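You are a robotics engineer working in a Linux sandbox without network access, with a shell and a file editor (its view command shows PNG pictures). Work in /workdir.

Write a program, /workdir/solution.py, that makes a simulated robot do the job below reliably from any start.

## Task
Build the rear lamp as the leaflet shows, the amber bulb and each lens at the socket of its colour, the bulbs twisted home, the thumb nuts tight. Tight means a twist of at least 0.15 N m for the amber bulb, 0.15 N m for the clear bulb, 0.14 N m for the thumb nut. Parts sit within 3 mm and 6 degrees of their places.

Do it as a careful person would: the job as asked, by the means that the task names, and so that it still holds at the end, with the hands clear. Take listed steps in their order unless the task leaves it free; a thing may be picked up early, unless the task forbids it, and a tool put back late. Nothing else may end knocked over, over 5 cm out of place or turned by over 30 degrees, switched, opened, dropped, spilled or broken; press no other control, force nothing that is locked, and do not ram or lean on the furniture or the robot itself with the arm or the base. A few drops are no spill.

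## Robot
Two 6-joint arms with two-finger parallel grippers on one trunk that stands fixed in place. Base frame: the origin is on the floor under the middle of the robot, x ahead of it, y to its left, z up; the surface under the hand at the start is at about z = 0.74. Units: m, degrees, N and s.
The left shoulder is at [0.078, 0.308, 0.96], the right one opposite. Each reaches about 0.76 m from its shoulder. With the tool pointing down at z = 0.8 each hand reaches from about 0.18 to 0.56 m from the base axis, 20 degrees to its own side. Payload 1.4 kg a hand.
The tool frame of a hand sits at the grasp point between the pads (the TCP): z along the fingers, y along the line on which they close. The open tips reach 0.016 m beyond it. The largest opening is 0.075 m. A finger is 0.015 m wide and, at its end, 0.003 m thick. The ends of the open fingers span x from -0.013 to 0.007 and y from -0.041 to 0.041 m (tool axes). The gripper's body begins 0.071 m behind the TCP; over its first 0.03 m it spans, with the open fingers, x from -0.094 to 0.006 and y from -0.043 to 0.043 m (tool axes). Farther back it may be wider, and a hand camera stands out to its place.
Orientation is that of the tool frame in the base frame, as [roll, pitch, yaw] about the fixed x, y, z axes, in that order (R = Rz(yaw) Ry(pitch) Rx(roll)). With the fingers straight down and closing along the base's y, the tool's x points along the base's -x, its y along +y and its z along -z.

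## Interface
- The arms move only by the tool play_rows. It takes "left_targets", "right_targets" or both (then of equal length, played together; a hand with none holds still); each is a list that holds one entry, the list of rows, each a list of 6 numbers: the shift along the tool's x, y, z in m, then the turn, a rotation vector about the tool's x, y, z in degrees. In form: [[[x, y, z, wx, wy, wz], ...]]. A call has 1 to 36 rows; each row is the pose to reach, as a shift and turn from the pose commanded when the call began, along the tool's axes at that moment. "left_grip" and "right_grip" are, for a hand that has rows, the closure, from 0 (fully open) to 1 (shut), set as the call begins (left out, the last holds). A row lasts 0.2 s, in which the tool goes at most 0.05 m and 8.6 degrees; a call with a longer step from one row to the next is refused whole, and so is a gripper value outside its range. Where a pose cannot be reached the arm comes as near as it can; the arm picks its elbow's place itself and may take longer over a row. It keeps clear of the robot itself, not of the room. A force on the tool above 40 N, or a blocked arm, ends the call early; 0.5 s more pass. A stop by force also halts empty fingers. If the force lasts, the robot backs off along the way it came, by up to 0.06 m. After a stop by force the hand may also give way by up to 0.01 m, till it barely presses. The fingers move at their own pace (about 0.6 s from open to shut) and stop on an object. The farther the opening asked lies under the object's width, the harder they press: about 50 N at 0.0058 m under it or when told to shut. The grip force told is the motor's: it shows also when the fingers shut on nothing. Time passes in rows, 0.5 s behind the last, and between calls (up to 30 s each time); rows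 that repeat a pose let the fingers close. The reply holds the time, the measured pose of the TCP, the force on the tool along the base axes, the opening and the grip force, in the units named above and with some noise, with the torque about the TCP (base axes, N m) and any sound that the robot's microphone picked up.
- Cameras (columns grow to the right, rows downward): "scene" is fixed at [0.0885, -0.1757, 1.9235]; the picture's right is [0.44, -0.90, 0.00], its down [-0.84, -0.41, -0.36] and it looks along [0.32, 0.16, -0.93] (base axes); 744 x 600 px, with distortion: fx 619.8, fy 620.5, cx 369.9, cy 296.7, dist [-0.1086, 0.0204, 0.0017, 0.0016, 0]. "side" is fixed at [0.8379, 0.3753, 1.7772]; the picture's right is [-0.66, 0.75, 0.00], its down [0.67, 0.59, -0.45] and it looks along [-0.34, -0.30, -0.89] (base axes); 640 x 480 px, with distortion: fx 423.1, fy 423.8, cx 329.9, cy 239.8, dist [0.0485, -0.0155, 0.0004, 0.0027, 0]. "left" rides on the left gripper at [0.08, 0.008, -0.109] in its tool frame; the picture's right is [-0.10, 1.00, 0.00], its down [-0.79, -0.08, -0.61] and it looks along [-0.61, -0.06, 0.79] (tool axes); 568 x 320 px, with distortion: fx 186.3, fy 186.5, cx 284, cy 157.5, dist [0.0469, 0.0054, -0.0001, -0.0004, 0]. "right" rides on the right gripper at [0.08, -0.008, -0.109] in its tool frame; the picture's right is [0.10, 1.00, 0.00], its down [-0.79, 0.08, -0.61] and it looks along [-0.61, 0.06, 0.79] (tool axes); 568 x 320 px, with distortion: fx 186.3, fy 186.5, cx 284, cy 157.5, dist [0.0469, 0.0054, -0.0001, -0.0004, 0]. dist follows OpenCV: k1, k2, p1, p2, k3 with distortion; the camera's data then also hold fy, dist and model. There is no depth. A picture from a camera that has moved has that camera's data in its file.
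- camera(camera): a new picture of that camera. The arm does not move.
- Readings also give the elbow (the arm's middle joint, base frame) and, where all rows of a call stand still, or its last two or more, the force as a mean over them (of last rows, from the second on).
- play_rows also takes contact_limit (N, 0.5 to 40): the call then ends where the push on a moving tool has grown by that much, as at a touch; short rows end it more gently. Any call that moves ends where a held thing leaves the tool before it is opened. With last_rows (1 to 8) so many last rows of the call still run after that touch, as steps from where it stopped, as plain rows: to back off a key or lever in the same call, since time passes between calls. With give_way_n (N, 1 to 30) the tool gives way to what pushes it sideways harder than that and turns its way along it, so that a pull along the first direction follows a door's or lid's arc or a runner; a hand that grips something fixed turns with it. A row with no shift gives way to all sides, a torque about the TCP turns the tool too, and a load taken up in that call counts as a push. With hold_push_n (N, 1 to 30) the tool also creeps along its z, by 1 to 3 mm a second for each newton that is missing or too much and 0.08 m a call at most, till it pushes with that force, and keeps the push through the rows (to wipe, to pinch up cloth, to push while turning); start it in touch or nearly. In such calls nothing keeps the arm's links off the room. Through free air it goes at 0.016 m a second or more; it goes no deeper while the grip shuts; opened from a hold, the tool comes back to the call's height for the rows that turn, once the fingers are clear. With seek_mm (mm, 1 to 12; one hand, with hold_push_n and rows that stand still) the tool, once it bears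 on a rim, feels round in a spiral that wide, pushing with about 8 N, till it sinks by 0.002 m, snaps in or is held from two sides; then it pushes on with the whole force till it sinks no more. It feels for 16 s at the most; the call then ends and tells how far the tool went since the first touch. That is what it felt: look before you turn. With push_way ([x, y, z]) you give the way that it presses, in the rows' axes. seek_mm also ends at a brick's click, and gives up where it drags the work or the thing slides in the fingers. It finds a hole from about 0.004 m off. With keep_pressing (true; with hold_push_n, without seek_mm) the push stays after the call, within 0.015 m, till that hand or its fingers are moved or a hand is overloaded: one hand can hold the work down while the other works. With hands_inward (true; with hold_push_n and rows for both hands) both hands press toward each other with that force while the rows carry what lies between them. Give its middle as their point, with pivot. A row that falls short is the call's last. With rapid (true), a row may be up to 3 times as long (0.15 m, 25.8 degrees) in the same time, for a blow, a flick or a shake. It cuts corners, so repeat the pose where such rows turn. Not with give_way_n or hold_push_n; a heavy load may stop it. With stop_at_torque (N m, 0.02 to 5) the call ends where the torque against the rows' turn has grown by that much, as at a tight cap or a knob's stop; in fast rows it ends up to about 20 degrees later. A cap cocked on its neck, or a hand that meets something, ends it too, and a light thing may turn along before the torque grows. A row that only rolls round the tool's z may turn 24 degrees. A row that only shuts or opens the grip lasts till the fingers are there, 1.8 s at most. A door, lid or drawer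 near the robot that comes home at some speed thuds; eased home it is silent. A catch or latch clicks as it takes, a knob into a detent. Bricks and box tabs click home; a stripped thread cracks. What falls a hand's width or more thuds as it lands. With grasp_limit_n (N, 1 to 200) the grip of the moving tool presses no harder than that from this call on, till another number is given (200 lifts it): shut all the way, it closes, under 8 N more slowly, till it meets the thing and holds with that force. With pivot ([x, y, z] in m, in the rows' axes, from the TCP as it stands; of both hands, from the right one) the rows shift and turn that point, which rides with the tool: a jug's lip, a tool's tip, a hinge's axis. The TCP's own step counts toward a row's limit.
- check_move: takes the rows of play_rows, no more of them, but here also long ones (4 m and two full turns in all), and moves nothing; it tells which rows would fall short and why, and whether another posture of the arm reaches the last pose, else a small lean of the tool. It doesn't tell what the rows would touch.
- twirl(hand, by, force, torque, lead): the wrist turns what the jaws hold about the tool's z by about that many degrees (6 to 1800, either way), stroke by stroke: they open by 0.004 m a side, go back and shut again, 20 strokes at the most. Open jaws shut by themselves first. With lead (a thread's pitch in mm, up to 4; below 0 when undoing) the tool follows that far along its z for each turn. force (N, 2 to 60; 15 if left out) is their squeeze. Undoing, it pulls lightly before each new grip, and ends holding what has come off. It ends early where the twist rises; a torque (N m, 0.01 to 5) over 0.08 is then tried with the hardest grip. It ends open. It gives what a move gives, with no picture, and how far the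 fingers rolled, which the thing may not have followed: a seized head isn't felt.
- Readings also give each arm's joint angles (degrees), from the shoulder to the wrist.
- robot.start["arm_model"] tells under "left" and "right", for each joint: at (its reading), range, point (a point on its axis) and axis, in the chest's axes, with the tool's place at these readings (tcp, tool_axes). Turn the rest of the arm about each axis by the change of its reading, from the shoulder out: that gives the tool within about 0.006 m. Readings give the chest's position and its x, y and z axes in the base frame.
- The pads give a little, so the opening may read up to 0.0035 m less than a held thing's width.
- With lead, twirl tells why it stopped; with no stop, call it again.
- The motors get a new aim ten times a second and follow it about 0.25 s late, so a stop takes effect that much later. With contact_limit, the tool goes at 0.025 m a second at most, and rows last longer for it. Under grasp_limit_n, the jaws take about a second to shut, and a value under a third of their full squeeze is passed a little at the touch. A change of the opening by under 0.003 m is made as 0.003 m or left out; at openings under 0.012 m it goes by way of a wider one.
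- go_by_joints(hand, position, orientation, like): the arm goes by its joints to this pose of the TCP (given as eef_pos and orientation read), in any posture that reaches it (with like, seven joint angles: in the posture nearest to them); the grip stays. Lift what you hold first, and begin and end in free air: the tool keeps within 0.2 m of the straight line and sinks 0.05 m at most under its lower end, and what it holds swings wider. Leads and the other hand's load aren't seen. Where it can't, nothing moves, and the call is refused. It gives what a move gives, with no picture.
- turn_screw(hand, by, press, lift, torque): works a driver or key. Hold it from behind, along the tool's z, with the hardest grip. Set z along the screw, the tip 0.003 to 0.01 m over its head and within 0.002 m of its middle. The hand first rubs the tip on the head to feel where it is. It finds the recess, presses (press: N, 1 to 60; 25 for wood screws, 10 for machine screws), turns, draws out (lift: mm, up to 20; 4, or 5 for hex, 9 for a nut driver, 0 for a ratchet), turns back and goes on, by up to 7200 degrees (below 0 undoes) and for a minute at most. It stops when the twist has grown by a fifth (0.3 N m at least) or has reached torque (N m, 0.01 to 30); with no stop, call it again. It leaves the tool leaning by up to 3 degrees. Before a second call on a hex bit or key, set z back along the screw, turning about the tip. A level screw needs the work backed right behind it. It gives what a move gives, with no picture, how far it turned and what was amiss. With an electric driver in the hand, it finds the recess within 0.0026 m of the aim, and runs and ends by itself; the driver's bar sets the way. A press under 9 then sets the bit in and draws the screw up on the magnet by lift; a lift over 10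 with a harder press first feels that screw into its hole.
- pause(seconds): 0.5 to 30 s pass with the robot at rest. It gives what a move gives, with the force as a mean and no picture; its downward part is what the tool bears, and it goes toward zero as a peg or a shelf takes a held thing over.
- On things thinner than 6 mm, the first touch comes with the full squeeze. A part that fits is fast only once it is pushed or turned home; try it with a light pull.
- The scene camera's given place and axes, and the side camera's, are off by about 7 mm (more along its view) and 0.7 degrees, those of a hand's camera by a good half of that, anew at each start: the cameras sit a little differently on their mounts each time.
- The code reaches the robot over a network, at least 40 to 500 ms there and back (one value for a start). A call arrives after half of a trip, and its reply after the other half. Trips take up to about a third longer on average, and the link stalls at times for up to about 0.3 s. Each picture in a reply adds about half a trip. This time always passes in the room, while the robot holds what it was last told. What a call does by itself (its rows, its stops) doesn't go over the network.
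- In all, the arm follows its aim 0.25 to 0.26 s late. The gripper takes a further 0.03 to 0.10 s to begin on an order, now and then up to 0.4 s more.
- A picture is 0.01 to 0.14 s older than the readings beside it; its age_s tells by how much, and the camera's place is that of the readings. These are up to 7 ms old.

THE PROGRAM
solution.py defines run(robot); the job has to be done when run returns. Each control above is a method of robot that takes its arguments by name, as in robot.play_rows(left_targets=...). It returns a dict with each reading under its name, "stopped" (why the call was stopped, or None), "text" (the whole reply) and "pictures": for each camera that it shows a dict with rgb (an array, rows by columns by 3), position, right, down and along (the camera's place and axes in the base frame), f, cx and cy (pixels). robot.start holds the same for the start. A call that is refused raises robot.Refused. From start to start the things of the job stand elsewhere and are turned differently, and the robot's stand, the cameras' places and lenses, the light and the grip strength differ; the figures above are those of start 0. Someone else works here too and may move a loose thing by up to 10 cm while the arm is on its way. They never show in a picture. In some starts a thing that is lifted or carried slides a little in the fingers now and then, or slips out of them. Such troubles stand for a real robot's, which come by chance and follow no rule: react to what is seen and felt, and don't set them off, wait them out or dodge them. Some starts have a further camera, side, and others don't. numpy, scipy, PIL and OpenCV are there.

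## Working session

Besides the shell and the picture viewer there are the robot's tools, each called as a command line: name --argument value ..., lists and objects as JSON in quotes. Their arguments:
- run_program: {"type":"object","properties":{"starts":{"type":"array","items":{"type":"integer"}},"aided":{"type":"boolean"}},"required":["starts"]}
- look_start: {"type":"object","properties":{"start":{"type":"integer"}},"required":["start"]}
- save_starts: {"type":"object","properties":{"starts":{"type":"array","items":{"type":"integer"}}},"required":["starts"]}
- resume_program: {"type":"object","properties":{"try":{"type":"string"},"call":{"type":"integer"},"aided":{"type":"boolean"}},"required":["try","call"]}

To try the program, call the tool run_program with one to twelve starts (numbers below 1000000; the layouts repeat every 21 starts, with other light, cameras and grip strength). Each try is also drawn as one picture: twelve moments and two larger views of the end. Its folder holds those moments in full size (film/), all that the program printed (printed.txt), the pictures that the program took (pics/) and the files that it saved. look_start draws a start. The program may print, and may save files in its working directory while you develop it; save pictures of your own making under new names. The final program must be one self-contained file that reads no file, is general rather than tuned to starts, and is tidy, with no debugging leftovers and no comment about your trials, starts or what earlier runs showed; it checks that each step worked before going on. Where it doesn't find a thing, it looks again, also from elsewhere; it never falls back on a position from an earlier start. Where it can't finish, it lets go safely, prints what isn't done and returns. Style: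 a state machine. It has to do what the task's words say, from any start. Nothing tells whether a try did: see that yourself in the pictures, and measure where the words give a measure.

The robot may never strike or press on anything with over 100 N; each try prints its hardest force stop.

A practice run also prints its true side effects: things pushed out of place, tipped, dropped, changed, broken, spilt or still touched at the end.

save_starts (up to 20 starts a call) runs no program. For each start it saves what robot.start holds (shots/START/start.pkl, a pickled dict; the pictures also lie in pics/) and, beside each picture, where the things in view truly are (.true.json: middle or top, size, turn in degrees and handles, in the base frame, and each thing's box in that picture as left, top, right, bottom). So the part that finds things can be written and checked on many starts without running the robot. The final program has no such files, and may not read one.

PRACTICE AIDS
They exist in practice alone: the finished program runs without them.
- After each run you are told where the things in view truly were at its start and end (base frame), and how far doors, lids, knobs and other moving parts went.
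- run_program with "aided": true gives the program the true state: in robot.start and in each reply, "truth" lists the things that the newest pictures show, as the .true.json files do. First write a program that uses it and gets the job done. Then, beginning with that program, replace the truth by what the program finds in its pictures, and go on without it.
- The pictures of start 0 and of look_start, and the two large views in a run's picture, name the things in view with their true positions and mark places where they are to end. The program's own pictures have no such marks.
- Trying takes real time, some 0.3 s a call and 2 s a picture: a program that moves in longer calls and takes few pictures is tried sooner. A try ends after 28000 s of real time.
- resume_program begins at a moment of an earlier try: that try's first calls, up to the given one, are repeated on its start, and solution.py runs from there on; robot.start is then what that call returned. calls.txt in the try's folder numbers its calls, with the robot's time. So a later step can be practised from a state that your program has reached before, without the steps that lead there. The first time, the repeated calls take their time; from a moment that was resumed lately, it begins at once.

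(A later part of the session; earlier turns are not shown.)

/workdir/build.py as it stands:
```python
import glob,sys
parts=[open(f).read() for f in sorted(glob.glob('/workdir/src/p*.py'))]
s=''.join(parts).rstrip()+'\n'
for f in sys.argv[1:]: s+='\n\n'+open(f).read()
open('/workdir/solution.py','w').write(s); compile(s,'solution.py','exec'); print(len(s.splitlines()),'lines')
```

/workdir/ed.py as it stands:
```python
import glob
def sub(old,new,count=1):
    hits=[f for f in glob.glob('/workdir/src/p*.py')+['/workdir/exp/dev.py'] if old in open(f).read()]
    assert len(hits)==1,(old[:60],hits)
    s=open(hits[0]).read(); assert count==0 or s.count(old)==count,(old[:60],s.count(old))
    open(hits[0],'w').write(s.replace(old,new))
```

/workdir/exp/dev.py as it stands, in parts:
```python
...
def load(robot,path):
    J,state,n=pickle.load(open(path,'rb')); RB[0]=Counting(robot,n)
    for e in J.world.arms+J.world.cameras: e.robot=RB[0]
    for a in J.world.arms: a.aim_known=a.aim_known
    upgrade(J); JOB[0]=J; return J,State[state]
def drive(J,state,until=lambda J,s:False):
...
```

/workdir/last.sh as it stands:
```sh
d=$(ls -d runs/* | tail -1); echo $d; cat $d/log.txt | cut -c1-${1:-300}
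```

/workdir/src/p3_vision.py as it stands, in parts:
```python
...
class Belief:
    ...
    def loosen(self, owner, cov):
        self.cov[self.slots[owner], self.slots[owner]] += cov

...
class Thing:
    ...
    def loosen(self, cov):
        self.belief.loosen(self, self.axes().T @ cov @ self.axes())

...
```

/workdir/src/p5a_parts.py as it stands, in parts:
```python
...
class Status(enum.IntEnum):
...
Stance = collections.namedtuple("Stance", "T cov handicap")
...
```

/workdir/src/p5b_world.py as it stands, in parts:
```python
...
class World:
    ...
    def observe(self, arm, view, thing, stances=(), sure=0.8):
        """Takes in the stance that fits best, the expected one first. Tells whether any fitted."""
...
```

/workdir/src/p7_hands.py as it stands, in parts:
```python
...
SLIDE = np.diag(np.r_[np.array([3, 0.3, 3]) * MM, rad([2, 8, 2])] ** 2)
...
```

View /workdir/v/m.jpg

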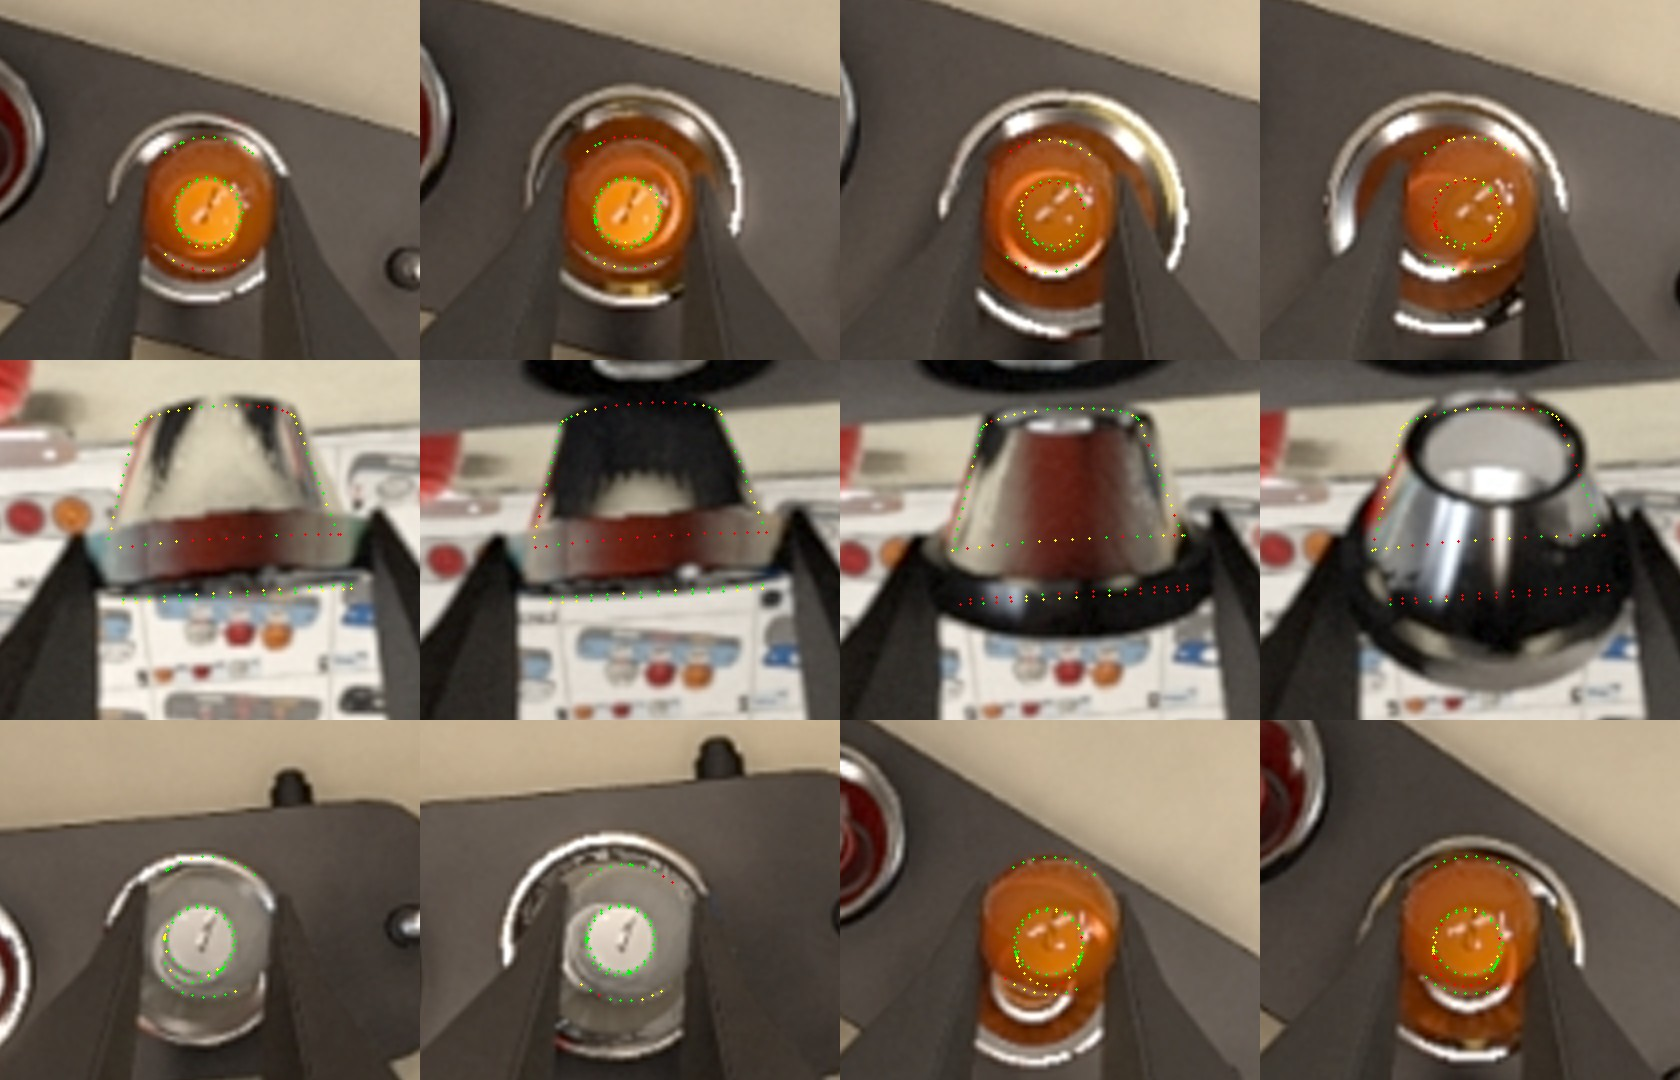

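```bash
cd /workdir && python3 - <<'E'
from ed import sub
sub('''        self.world.observe(arm, view, part, [Stance(part.T, carry @ SLIDE @ carry.T, 0.15)])
''','''        part.loosen(carry @ SLIDE @ carry.T / 40)
        self.world.observe(arm, view, part, [Stance(part.T, carry @ SLIDE @ carry.T, 0.15)], sure=0.6)
''')
E
cat > exp/y.py <<'E'
def run(robot):
    J,state=load(robot,'/workdir/runs/038_start1/ck_392.pkl'); drive(J,state,lambda J,s:J.world.seal.status==Status.DONE or J.setbacks>8)
E
python3 build.py exp/dev.py exp/y.py
```

```text
2516 lines
```

resume_program --try "runs/038_start1" --call 392 --aided true

```text
start 1: the program ran to its end; ended at 668 s after 0 calls; force stops 0; side effects: none; picture: runs/040_start1/film.png
truly, at the start (base frame, m): lamp housing middle [0.604, -0.005, 0.764], turned -4.0 degrees; reflector bowl middle [0.571, 0.281, 0.764], turned 6.0 degrees; amber lens middle [0.536, -0.471, 0.759], turned -112.0 degrees; reflector bowl middle [0.686, 0.49, 0.756], turned -129.0 degrees; red lens middle [0.455, -0.118, 0.759], turned -96.0 degrees; reflector bowl middle [0.514, 0.11, 0.756], turned 148.0 degrees; clear lens middle [0.52, -0.354, 0.759], turned 77.0 degrees; blue seal middle [0.738, 0.273, 0.758], turned -112.0 degrees; chrome bezel middle [0.691, -0.392, 0.76], turned -90.0 degrees; amber bulb middle [0.495, 0.29, 0.769], turned -94.0 degrees; clear bulb middle [0.392, 0.132, 0.75], turned -118.0 degrees; clear bulb middle [0.456, 0.421, 0.751], turned -103.0 degrees; thumb nut middle [0.536, -0.2, 0.747], turned 121.0 degrees; thumb nut middle [0.437, -0.186, 0.747], turned -7.0 degrees; bulb block middle [0.495, 0.29, 0.748], turned -94.0 degrees; reflector block middle [0.59, 0.307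, 0.747], turned -90.0 degrees
truly, at the end (base frame, m): lamp housing middle [0.432, -0.089, 0.764], turned 73.0 degrees; reflector bowl middle [0.439, -0.092, 0.764], turned -41.0 degrees; amber lens middle [0.536, -0.471, 0.759], turned -112.0 degrees; reflector bowl middle [0.417, -0.163, 0.764], turned 170.0 degrees; red lens middle [0.476, -0.555, 0.759], turned -145.0 degrees; reflector bowl middle [0.461, -0.022, 0.764], turned 107.0 degrees; clear lens middle [0.52, -0.354, 0.759], turned 77.0 degrees; blue seal middle [0.442, -0.09, 0.781], turned -108.0 degrees; chrome bezel middle [0.691, -0.392, 0.76], turned -90.0 degrees; amber bulb middle [0.417, -0.162, 0.777], turned 129.0 degrees; clear bulb middle [0.439, -0.092, 0.777], turned 47.0 degrees; clear bulb middle [0.461, -0.021, 0.777], turned 57.0 degrees; thumb nut middle [0.575, -0.288, 0.747], turned 110.0 degrees; thumb nut middle [0.478, -0.417, 0.747], turned -47.0 degrees; bezel rest middle [0.691, -0.392, 0.748], turned -90.0 degrees; bulb block middle [0.495, 0.29, 0.748], turned -94.0 degrees
e "solution.py", line 2434, in g
    r=f(self,*a,**k)
  File "solution.py", line 861, in follow
    self.resync()
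    ~~~~~~~~~~~^^
  File "solution.py", line 848, in resync
    self.read(self.robot.go_by_joints(hand=self.hand, position=T[:3, 3].tolist(), orientation=angles.tolist()))
              ~~~~~~~~~~~~~~~~~~~~~~~^^^^^^^^^^^^^^^^^^^^^^^^^^^^^^^^^^^^^^^^^^^^^^^^^^^^^^^^^^^^^^^^^^^^^^^^^
  File "solution.py", line 2394, in g
    s.n+=1; r=f(**kw); s.t=r.get('time_s',s.t); s.last=r
              ^
UnboundLocalError: cannot access local variable 'f' where it is not associated with a value

setbacks 3
```

```bash
cd /workdir; sh last.sh 200; cat $(ls -d runs/* | tail -1)/trace.txt | cut -c1-170 | head -30
```

```text
runs/040_start1
RECOVER seal @392 t0
Traceback (most recent call last):
  File "solution.py", line 2506, in drive
    state=J.step(state); flush()
  File "solution.py", line 2152, in step
    return getattr(self, state.name.lower())()
           ~~~~~~~~~~~~~~~~~~~~~~~~~~~~~~~~~^^
  File "solution.py", line 2353, in recover
    hands.rise()
    ~~~~~~~~~~^^
  File "solution.py", line 1883, in rise
    arm.glide(shift(z=height) @ arm.T, free=False)
    ~~~~~~~~~^^^^^^^^^^^^^^^^^^^^^^^^^^^^^^^^^^^^^
  File "solution.py", line 888, in glide
    self.follow([self.reading_for(moved(self.T, t * d)) for t in eased(length, speed * ROW_TIME)], free)
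    ~~~~~~~~~~~^^^^^^^^^^^^^^^^^^^^^^^^^^^^^^^^^^^^^^^^^^^^^^^^^^^^^^^^^^^^^^^^^^^^^^^^^^^^^^^^^^^^^^^^^
  File "solution.py", line 2434, in g
    r=f(self,*a,**k)
  File "solution.py", line 861, in follow
    self.resync()
    ~~~~~~~~~~~^^
  File "solution.py", line 848, in resync
    self.read(self.robot.go_by_joints(hand=self.hand, position=T[:3, 3].tolist(), orientation=angles.tolist()))
              ~~~~~~~~~~~~~~~~~~~~~~~^^^^^^^^^^^^^^^^^^^^^^^^^^^^^^^^^^^^^^^^^^^^^^^^^^^^^^^^^^^^^^^^^^^^^^^^^
  File "solution.py", line 2394, in g
    s.n+=1; r=f(**kw); s.t=r.get('time_s',s.t); s.last=r
              ^
UnboundLocalError: cannot access local variable 'f' where it is not associated with a value

END RECOVER calls 393 t 0 real 0 cpu 0 setbacks 3
```

```bash
cd /workdir && python3 - <<'E'
from ed import sub
sub('''f=sys._getframe(1); names=[]
                while f and len(names)<5: names.append(f.f_code.co_name); f=f.f_back''','''fr=sys._getframe(1); names=[]
                while fr and len(names)<9: names.append(fr.f_code.co_name); fr=fr.f_back''')
E
python3 build.py exp/dev.py exp/y.py
```

```text
2516 lines
```

resume_program --try "runs/038_start1" --call 392 --aided true

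```text
start 1: the program ran to its end; ended at 698 s after 15 calls; force stops 0; side effects: lamp seal is still touched; picture: runs/041_start1/film.png
truly, at the start (base frame, m): lamp housing middle [0.604, -0.005, 0.764], turned -4.0 degrees; reflector bowl middle [0.571, 0.281, 0.764], turned 6.0 degrees; amber lens middle [0.536, -0.471, 0.759], turned -112.0 degrees; reflector bowl middle [0.686, 0.49, 0.756], turned -129.0 degrees; red lens middle [0.455, -0.118, 0.759], turned -96.0 degrees; reflector bowl middle [0.514, 0.11, 0.756], turned 148.0 degrees; clear lens middle [0.52, -0.354, 0.759], turned 77.0 degrees; blue seal middle [0.738, 0.273, 0.758], turned -112.0 degrees; chrome bezel middle [0.691, -0.392, 0.76], turned -90.0 degrees; amber bulb middle [0.495, 0.29, 0.769], turned -94.0 degrees; clear bulb middle [0.392, 0.132, 0.75], turned -118.0 degrees; clear bulb middle [0.456, 0.421, 0.751], turned -103.0 degrees; thumb nut middle [0.536, -0.2, 0.747], turned 121.0 degrees; thumb nut middle [0.437, -0.186, 0.747], turned -7.0 degrees; bulb block middle [0.495, 0.29, 0.748], turned -94.0 degrees; reflector block middle [0.59, 0.307, 0.747], turned -90.0 degrees
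truly, at the end (base frame, m): lamp housing middle [0.432, -0.089, 0.764], turned 73.0 degrees; reflector bowl middle [0.439, -0.092, 0.764], turned -41.0 degrees; amber lens middle [0.536, -0.471, 0.759], turned -112.0 degrees; reflector bowl middle [0.417, -0.163, 0.764], turned 170.0 degrees; red lens middle [0.476, -0.555, 0.759], turned -145.0 degrees; reflector bowl middle [0.461, -0.022, 0.764], turned 107.0 degrees; clear lens middle [0.52, -0.354, 0.759], turned 77.0 degrees; blue seal middle [0.033, 0.542, 0.98], turned 8.0 degrees; chrome bezel middle [0.691, -0.392, 0.76], turned -90.0 degrees; amber bulb middle [0.417, -0.162, 0.777], turned 129.0 degrees; clear bulb middle [0.439, -0.092, 0.777], turned 47.0 degrees; clear bulb middle [0.461, -0.021, 0.777], turned 57.0 degrees; thumb nut middle [0.575, -0.288, 0.747], turned 110.0 degrees; thumb nut middle [0.478, -0.417, 0.747], turned -47.0 degrees; bezel rest middle [0.691, -0.392, 0.748], turned -90.0 degrees; bulb block middle [0.495, 0.29, 0.748], turned -94.0 degrees
setbacks 3
```

```bash
cd /workdir; sh last.sh 200; cat $(ls -d runs/* | tail -1)/trace.txt | cut -c1-170 | head -30
```

```text
runs/041_start1
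RECOVER seal @392 t0
INSPECT housing @394 t671
  L399 housing 0.84~0.84/361e[-1,9,0]
INSPECT seal @399 t688
  L401 housing 0.85/366e[-2,10,0] | seal? 0.00>0.53/383e[406,-625,-239]t51/0
  L403 housing 0.74/373e[-3,9,0] | seal 0.00>0.96/148e[403,-624,-209]t51/0
CHECK seal @403 t692
  seated 0.52 d2.3 [-0.9  1.1 -1. ] t0
  astray 0.50 d8.3 [ 3.4 -0.  -1. ] t7
  L405 housing 0.81/335e[-3,9,0] | seal? 0.52~0.50/300e[403,-624,-209]t51/0
  seated 0.60 d1.8 [-0.5  0.7 -1.2] t0
  astray 0.49 d10.7 [2.7 0.1 1.9] t10
  L407 housing 0.70~0.68/294e[-3,9,0] | seal 0.60~0.49/279e[402,-625,-210]t51/0
END CHOOSE calls 407 t 698.3 real 16 cpu 4 setbacks 3
393 l resync glide tcp [ 422.4 -116.1   62.1] inH [-37.5   3.9  62.2] lag  w 17.3 21.8 [-0.5  0.7  0.3] -0.06
394 l glide rise tcp [ 422.6 -115.1  104.8] inH [-36.4   4.1 104.9] lag  w 17.3 21.7 [ 0.   0.9 -3.2] -0.05
396 r travel go tcp [ 281.4 -171.3  259.8] inH [-131.2  122.9  259.9] lag  w 37.7 0.0 [-2.6 -3.9 -1.8] 0.03
397 r open go tcp [ 281.3 -171.2  259.8] inH [-131.1  123.   259.9] lag  w 74.6 0.0 [-0.9 -0.4 -0.4] 0.01
398 r travel go tcp [ 404.1 -100.3  149.2] inH [-27.5  26.3 149.1] lag  w 74.6 0.0 [-5.1 -2.5  0. ] -0.07
400 r travel go tcp [ 408.5 -101.5  137. ] inH [-27.2  22.1 136.9] lag  w 74.6 0.1 [0.4 0.1 2.9] -0.03
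402 r travel go tcp [ 408.9 -101.5  132.7] inH [-26.9  20.7 132.6] lag  w 74.6 0.2 [ 5.3  2.3 -0.5] -0.03
404 r travel go tcp [411.  -94.8 141.1] inH [-19.6  20.4 141. ] lag  w 74.6 0.1 [-4.8 -1.9 -0.9] 0.03
406 r travel go tcp [411.3 -98.  137.5] inH [-22.2  18.8 137.3] lag  w 74.6 0.0 [3.6 1.6 0.5] -0.06
```

```bash
cd /workdir && ls && wc -l src/*.py
```

```text
__pycache__
a1.py
a2.py
build.py
ck
ckl.py
d1.py
e1.pkl
e1.py
e2.py
e3.py
e4.py
e5.py
ed.py
exp
f1.py
fw.py
geo.py
k0.py
kin.py
last.sh
lib.py
looks.py
ml.py
mont.py
off.py
pics
pr.py
pr2.py
probe2.pkl
q1.py
q2.py
q3.py
q4.py
r1.py
r2.py
r3.py
r4.py
runs
s1.py
shots
snaps.py
solution.py
src
src_v1
start0
t1.py
t10.py
t11.py
t2.pkl
t2.py
t3.pkl
t3.py
t4.pkl
t4.py
t5.py
t6.py
t7.py
t8.py
t9.py
tab.py
v
vis.py
   170 src/p1_geom.py
   197 src/p2_shapes.py
   305 src/p3_vision.py
   277 src/p4_arm.py
    84 src/p4b_survey.py
   299 src/p5a_parts.py
   208 src/p5b_world.py
   206 src/p6a_plan.py
    99 src/p6b_drag.py
   282 src/p7_hands.py
   249 src/p8_job.py
  2376 total
```

```bash
cd /workdir && cat src/p8_job.py
```

```text
# ---------------------------------------------------------------- the job as a state machine

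State = enum.Enum("State", "START CALIBRATE SURVEY INSPECT CHOOSE HAUL FETCH FIT CHECK TURN RECOVER FINISH GIVE_UP END")


class Job:
    """Each state is the method of its name, and returns the next state."""
    MOST_SETBACKS, MOST_PULLS = 24, 9

    def __init__(self, robot):
        self.world = w = World(robot)
        self.hands = Hands(w)
        self.steps = [w.reflectors, w.bulbs, [w.seal], w.lenses, [w.bezel], w.nuts]
        self.parts = [part for step in self.steps for part in step]
        self.item, self.calibrated, self.housing_placed = None, False, False
        self.setbacks, self.pulls = 0, 0

    def run(self):
        state = State.START
        while state is not State.END:
            state = self.step(state)

    def step(self, state):
        try:
            return getattr(self, state.name.lower())()
        except (Trouble, self.world.arms[0].robot.Refused) as trouble:
            print(f"{state.name.lower()}: {trouble}")
            self.setbacks += 1
            return State.RECOVER if self.setbacks <= self.MOST_SETBACKS else State.GIVE_UP

    def start(self):
        for arm in self.world.arms:
            self.hands.park(arm)
            if not any(self.world.learn_mount(arm) for _ in range(2)):
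                print(f"the {arm.hand} camera's mount is taken as given")
        return State.CALIBRATE

    def calibrate(self):
        """Both hands look at the long parts from several sides, which tells how their joints are off."""
        w, hands = self.world, self.hands
        hands.park()
        long = [w.housing, w.seal, w.bezel]
        for camera in w.cameras:
            if any(item.status == Status.LOST for item in long):
                w.survey(camera)
        for arm in w.arms:
            seen = sorted((t for t in long if t.status > Status.LOST), key=lambda t: norm(t.middle() - ARM_BASE[arm.hand]))
            hits = 0
            for item in sorted(seen[:2], key=lambda t: t is w.bezel):
                for distance, turn in ((0.16, 0), (0.12, rad(40) * SIDE[arm.hand] * (-1) ** hits)):
                    hands.view(item.middle(), distance, turn, [arm])
                    hits += w.observe(arm, w.picture(arm), item)
            if hits < 2:
                for item in long:
                    item.status = Status.LOST
                raise Trouble(f"the {arm.hand} camera did not find the long parts")
        w.rests = {plate: Rest(w.belief, plate) for plate in (w.seal, w.bezel) if plate.status > Status.LOST}
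        self.calibrated = True
        hands.park()
        w.survey(w.cameras[0])
        return State.SURVEY

    def survey(self):
        """Looks for what is lost: with the fixed cameras, then with the hands from all over the bench."""
        w, hands = self.world, self.hands

        def missing():
            return any(item.status == Status.LOST for item in [w.housing] + self.parts)

        for camera in w.cameras:
            if missing():
                hands.park()
                w.survey(camera)
        front, right, left = w.edges
        for y, x in itertools.product(np.linspace(left - 0.15, right + 0.15, 4), (front + 0.1, front + 0.3)):
            if missing():
                hands.view(np.array([x, y, BENCH]), 0.2)
                w.look(hands.arm)
                w.survey(hands.arm)
        if missing():
            w.false_hits.clear()
        return State.CHOOSE

    def inspect(self):
        """Takes a close look at a thing whose place is known only roughly, and at others like it nearby."""
        w, hands, item = self.world, self.hands, self.item
        for turn in np.roll(rad([0, 50, -50]), self.setbacks):
            hands.view(item.middle(), 0.06 + item.shape.radius / 2, turn)
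            view = w.look(hands.arm)
            for other in [item] + [t for t in w.small_parts if t is not item]:
                if other is item or (other.status == Status.SPOTTED and view.shows(other.cloud()).all()
                                     and norm(other.middle() - view.T[:3, 3]) < 0.24):
                    w.identify(hands.arm, view, other)
            if item.status >= Status.KNOWN and (item is not w.housing or item.sockets):
                return State.CHOOSE
        if item in w.small_parts:
            w.false_hits.append((item.name, item.cloud()))
        item.status = Status.LOST
        return State.SURVEY

    def choose(self):
        """Picks the first thing that is still to do, in the leaflet's order."""
        w = self.world
        if not self.calibrated:
            return State.CALIBRATE
        unsure = [item for item in [w.housing] + self.parts if item.status == Status.SPOTTED]
        if unsure:
            hand = (self.hands.arm or w.arms[0]).T[:3, 3]
            self.item = min(unsure, key=lambda item: (item is not w.housing, norm(item.middle() - hand)))
            return State.INSPECT
        step = next((step for step in self.steps if any(part.status < Status.DONE for part in step)), None)
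        if step is None:
            return State.FINISH
        self.item = max((part for part in step if part.status < Status.DONE), key=lambda part: part.status)
        if Status.LOST in (w.housing.status, self.item.status):
            self.setbacks += 3
            return State.SURVEY if self.setbacks <= self.MOST_SETBACKS else State.GIVE_UP
        if self.item.status == Status.SEATED and not self.item.most_turn:
            return State.CHECK
        if not self.housing_placed:
            return State.HAUL
        return State.TURN if self.item.status == Status.SEATED else State.FETCH

    def haul(self):
        """Makes one step of bringing the housing within easy reach: clears a part away, or pulls at a stud."""
        way, blockers = Haul(self.world).plan()
        if not way or self.pulls >= self.MOST_PULLS:
            self.housing_placed = True
            return State.CHOOSE
        swept = [at_places(HOUSING.cloud * 1.15, passed).reshape(-1, 3) for _, _, passed in way]
        if not blockers:
            self.pulls += 1
            self.hands.pull(*way[0][:2])
        elif not any(self.move_away(part, swept) for part in blockers):
            raise Trouble("the way of the housing cannot be cleared")
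        return State.CHOOSE

    def move_away(self, part, keep_out, goal=None):
        way = Planner(self.world, part).relay(part, goal, keep_out)
        if way and self.hands.pick_up(part, way):
            self.hands.set_down(way.goal)
        return way is not None

    def fetch(self):
        """Picks up the handiest part of this step; if none can go straight to its seat, first puts one elsewhere."""
        w = self.world
        step = next(step for step in self.steps if self.item in step)
        tasks = [(part, x, part.at_release(w.housing, x))
                 for part in step if part.status == Status.KNOWN for x in w.seats(part)]
        best, limit = None, HOPELESS
        for part, x, goal in tasks:
            way = Planner(w, part).transfer(part, goal, limit)
            if way:
                best, limit = (part, x, way), way.cost
        if best:
            self.item, self.item.seat_x, way = best
            return State.FIT if self.hands.pick_up(self.item, way) else State.CHOOSE
        if any(self.move_away(part, [], goal) for part, _, goal in tasks) or any(self.clear_for(*task) for task in tasks):
            return State.CHOOSE
        self.housing_placed, self.item.status, self.setbacks = False, Status.SPOTTED, self.setbacks + 3
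        raise Trouble(f"there is no way to bring the {self.item.name} to its seat")

    def clear_for(self, part, _, goal):
        """Moves a small part away that keeps the hand from this one, or from its seat."""
        w = self.world
        others = [t for t in w.small_parts if t is not part and t.status == Status.KNOWN]
        planner = Planner(w, part, *others)
        way = planner.transfer(part, goal) or planner.relay(part, goal)
        if way is None:
            return False
        hand = apply(part.T @ way.spin @ way.grip.tool, gripper_cloud(round(part.opening / MM)))
        keep_out = [hand[hand[:, 2] < BENCH + 0.07], part.cloud(), apply(way.goal, part.shape.cloud * 2)]
        floor = Floor(keep_out)
        near = sorted(others, key=lambda t: floor.room(t.cloud()).min())
        return any(self.move_away(t, keep_out) for t in near if floor.room(t.cloud()).min() < 0.02)

    def fit(self):
        self.hands.fit()
        return State.CHOOSE

    def check(self):
        """Looks whether a part that was let go sits in its seat; one that hangs is rubbed in."""
        w, hands, part = self.world, self.hands, self.item
        for turn in rad([0, 40, -40]):
            hands.view(part.middle(), 0.06 + part.shape.radius / 3, turn, hands.arm and [hands.arm])
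            w.housing.loosen(spread(0.5, 0.02, 0.02, 0.2))
            view = w.look(hands.arm, w.housing)
            w.identify(hands.arm, view, w.housing)
            seated = w.sight(hands.arm, view, part)
            astray = w.sight(hands.arm, view, part, Stance(part.T, spread(3, 8, 6, 2), 0))
            if seated.good(max(0.55, astray.fit - 0.15)) and part.distance_to(seated.T) < SEAT_TOLERANCE:
                w.take_in(hands.arm, view, part, seated)
                w.tick_off(part)
                return State.CHOOSE
            if part.may_be_rubbed() and astray.good(0.7) and SEAT_TOLERANCE < part.distance_to(astray.T) < 0.035:
                part.nudges += 1
                hands.rub_in(part, astray.T)
                w.housing.loosen(spread(2, 0.02, 0.02, 1))
                return State.CHECK
        w.doubt(part)
        raise Trouble(f"the {part.name} is not seated")

    def turn(self):
        w, part = self.world, self.item
        stroke = Planner(w, part).stroke(part, pose(p=part.over_seat(w.housing, 0)[:3, 3]))
        if stroke is None:
            self.housing_placed = False
            raise Trouble(f"no hand can turn the {part.name}")
        self.hands.turn_home(part, *stroke)
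        return State.CHOOSE

    def recover(self):
        """Frees the hand and lifts it. What it held is put down, or is looked for where it fell."""
        w, hands, arm = self.world, self.hands, self.hands.arm
        if arm:
            part = arm.held
            w.mishaps.append((arm, arm.T))
            if w.housing.status == Status.KNOWN and norm(arm.T[:3, 3] - w.housing.middle()) < 0.18:
                w.housing.status = Status.SPOTTED
            if part and arm.width < arm.held_width / 2:
                part.put(part.resting(part.T[:3, :3], *part.middle()[:2]), spread(8, 1, 1, 3))
                part.status, arm.held = Status.SPOTTED, None
            elif not part:
                arm.open(min(arm.width + 14 * MM, OPENING))
            if arm.T[2, 3] < BENCH + 0.13:
                hands.rise()
            if arm.held:
                hands.put_aside()
        w.housing.loosen(spread(2, 0.02, 0.02, 1))
        return State.CHOOSE

    def finish(self):
        self.hands.park()
        print("The lamp is built.")
        return State.END

    def give_up(self):
        arm = self.hands.arm
        for action in (self.recover, lambda: arm and arm.open(OPENING), self.hands.park):
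            try:
                action()
            except (Trouble, self.world.arms[0].robot.Refused) as trouble:
                print(f"give up: {trouble}")
        print("Not done:", ", ".join(part.name for part in self.parts if part.status < Status.DONE))
        return State.END


def run(robot):
    Job(robot).run()
```

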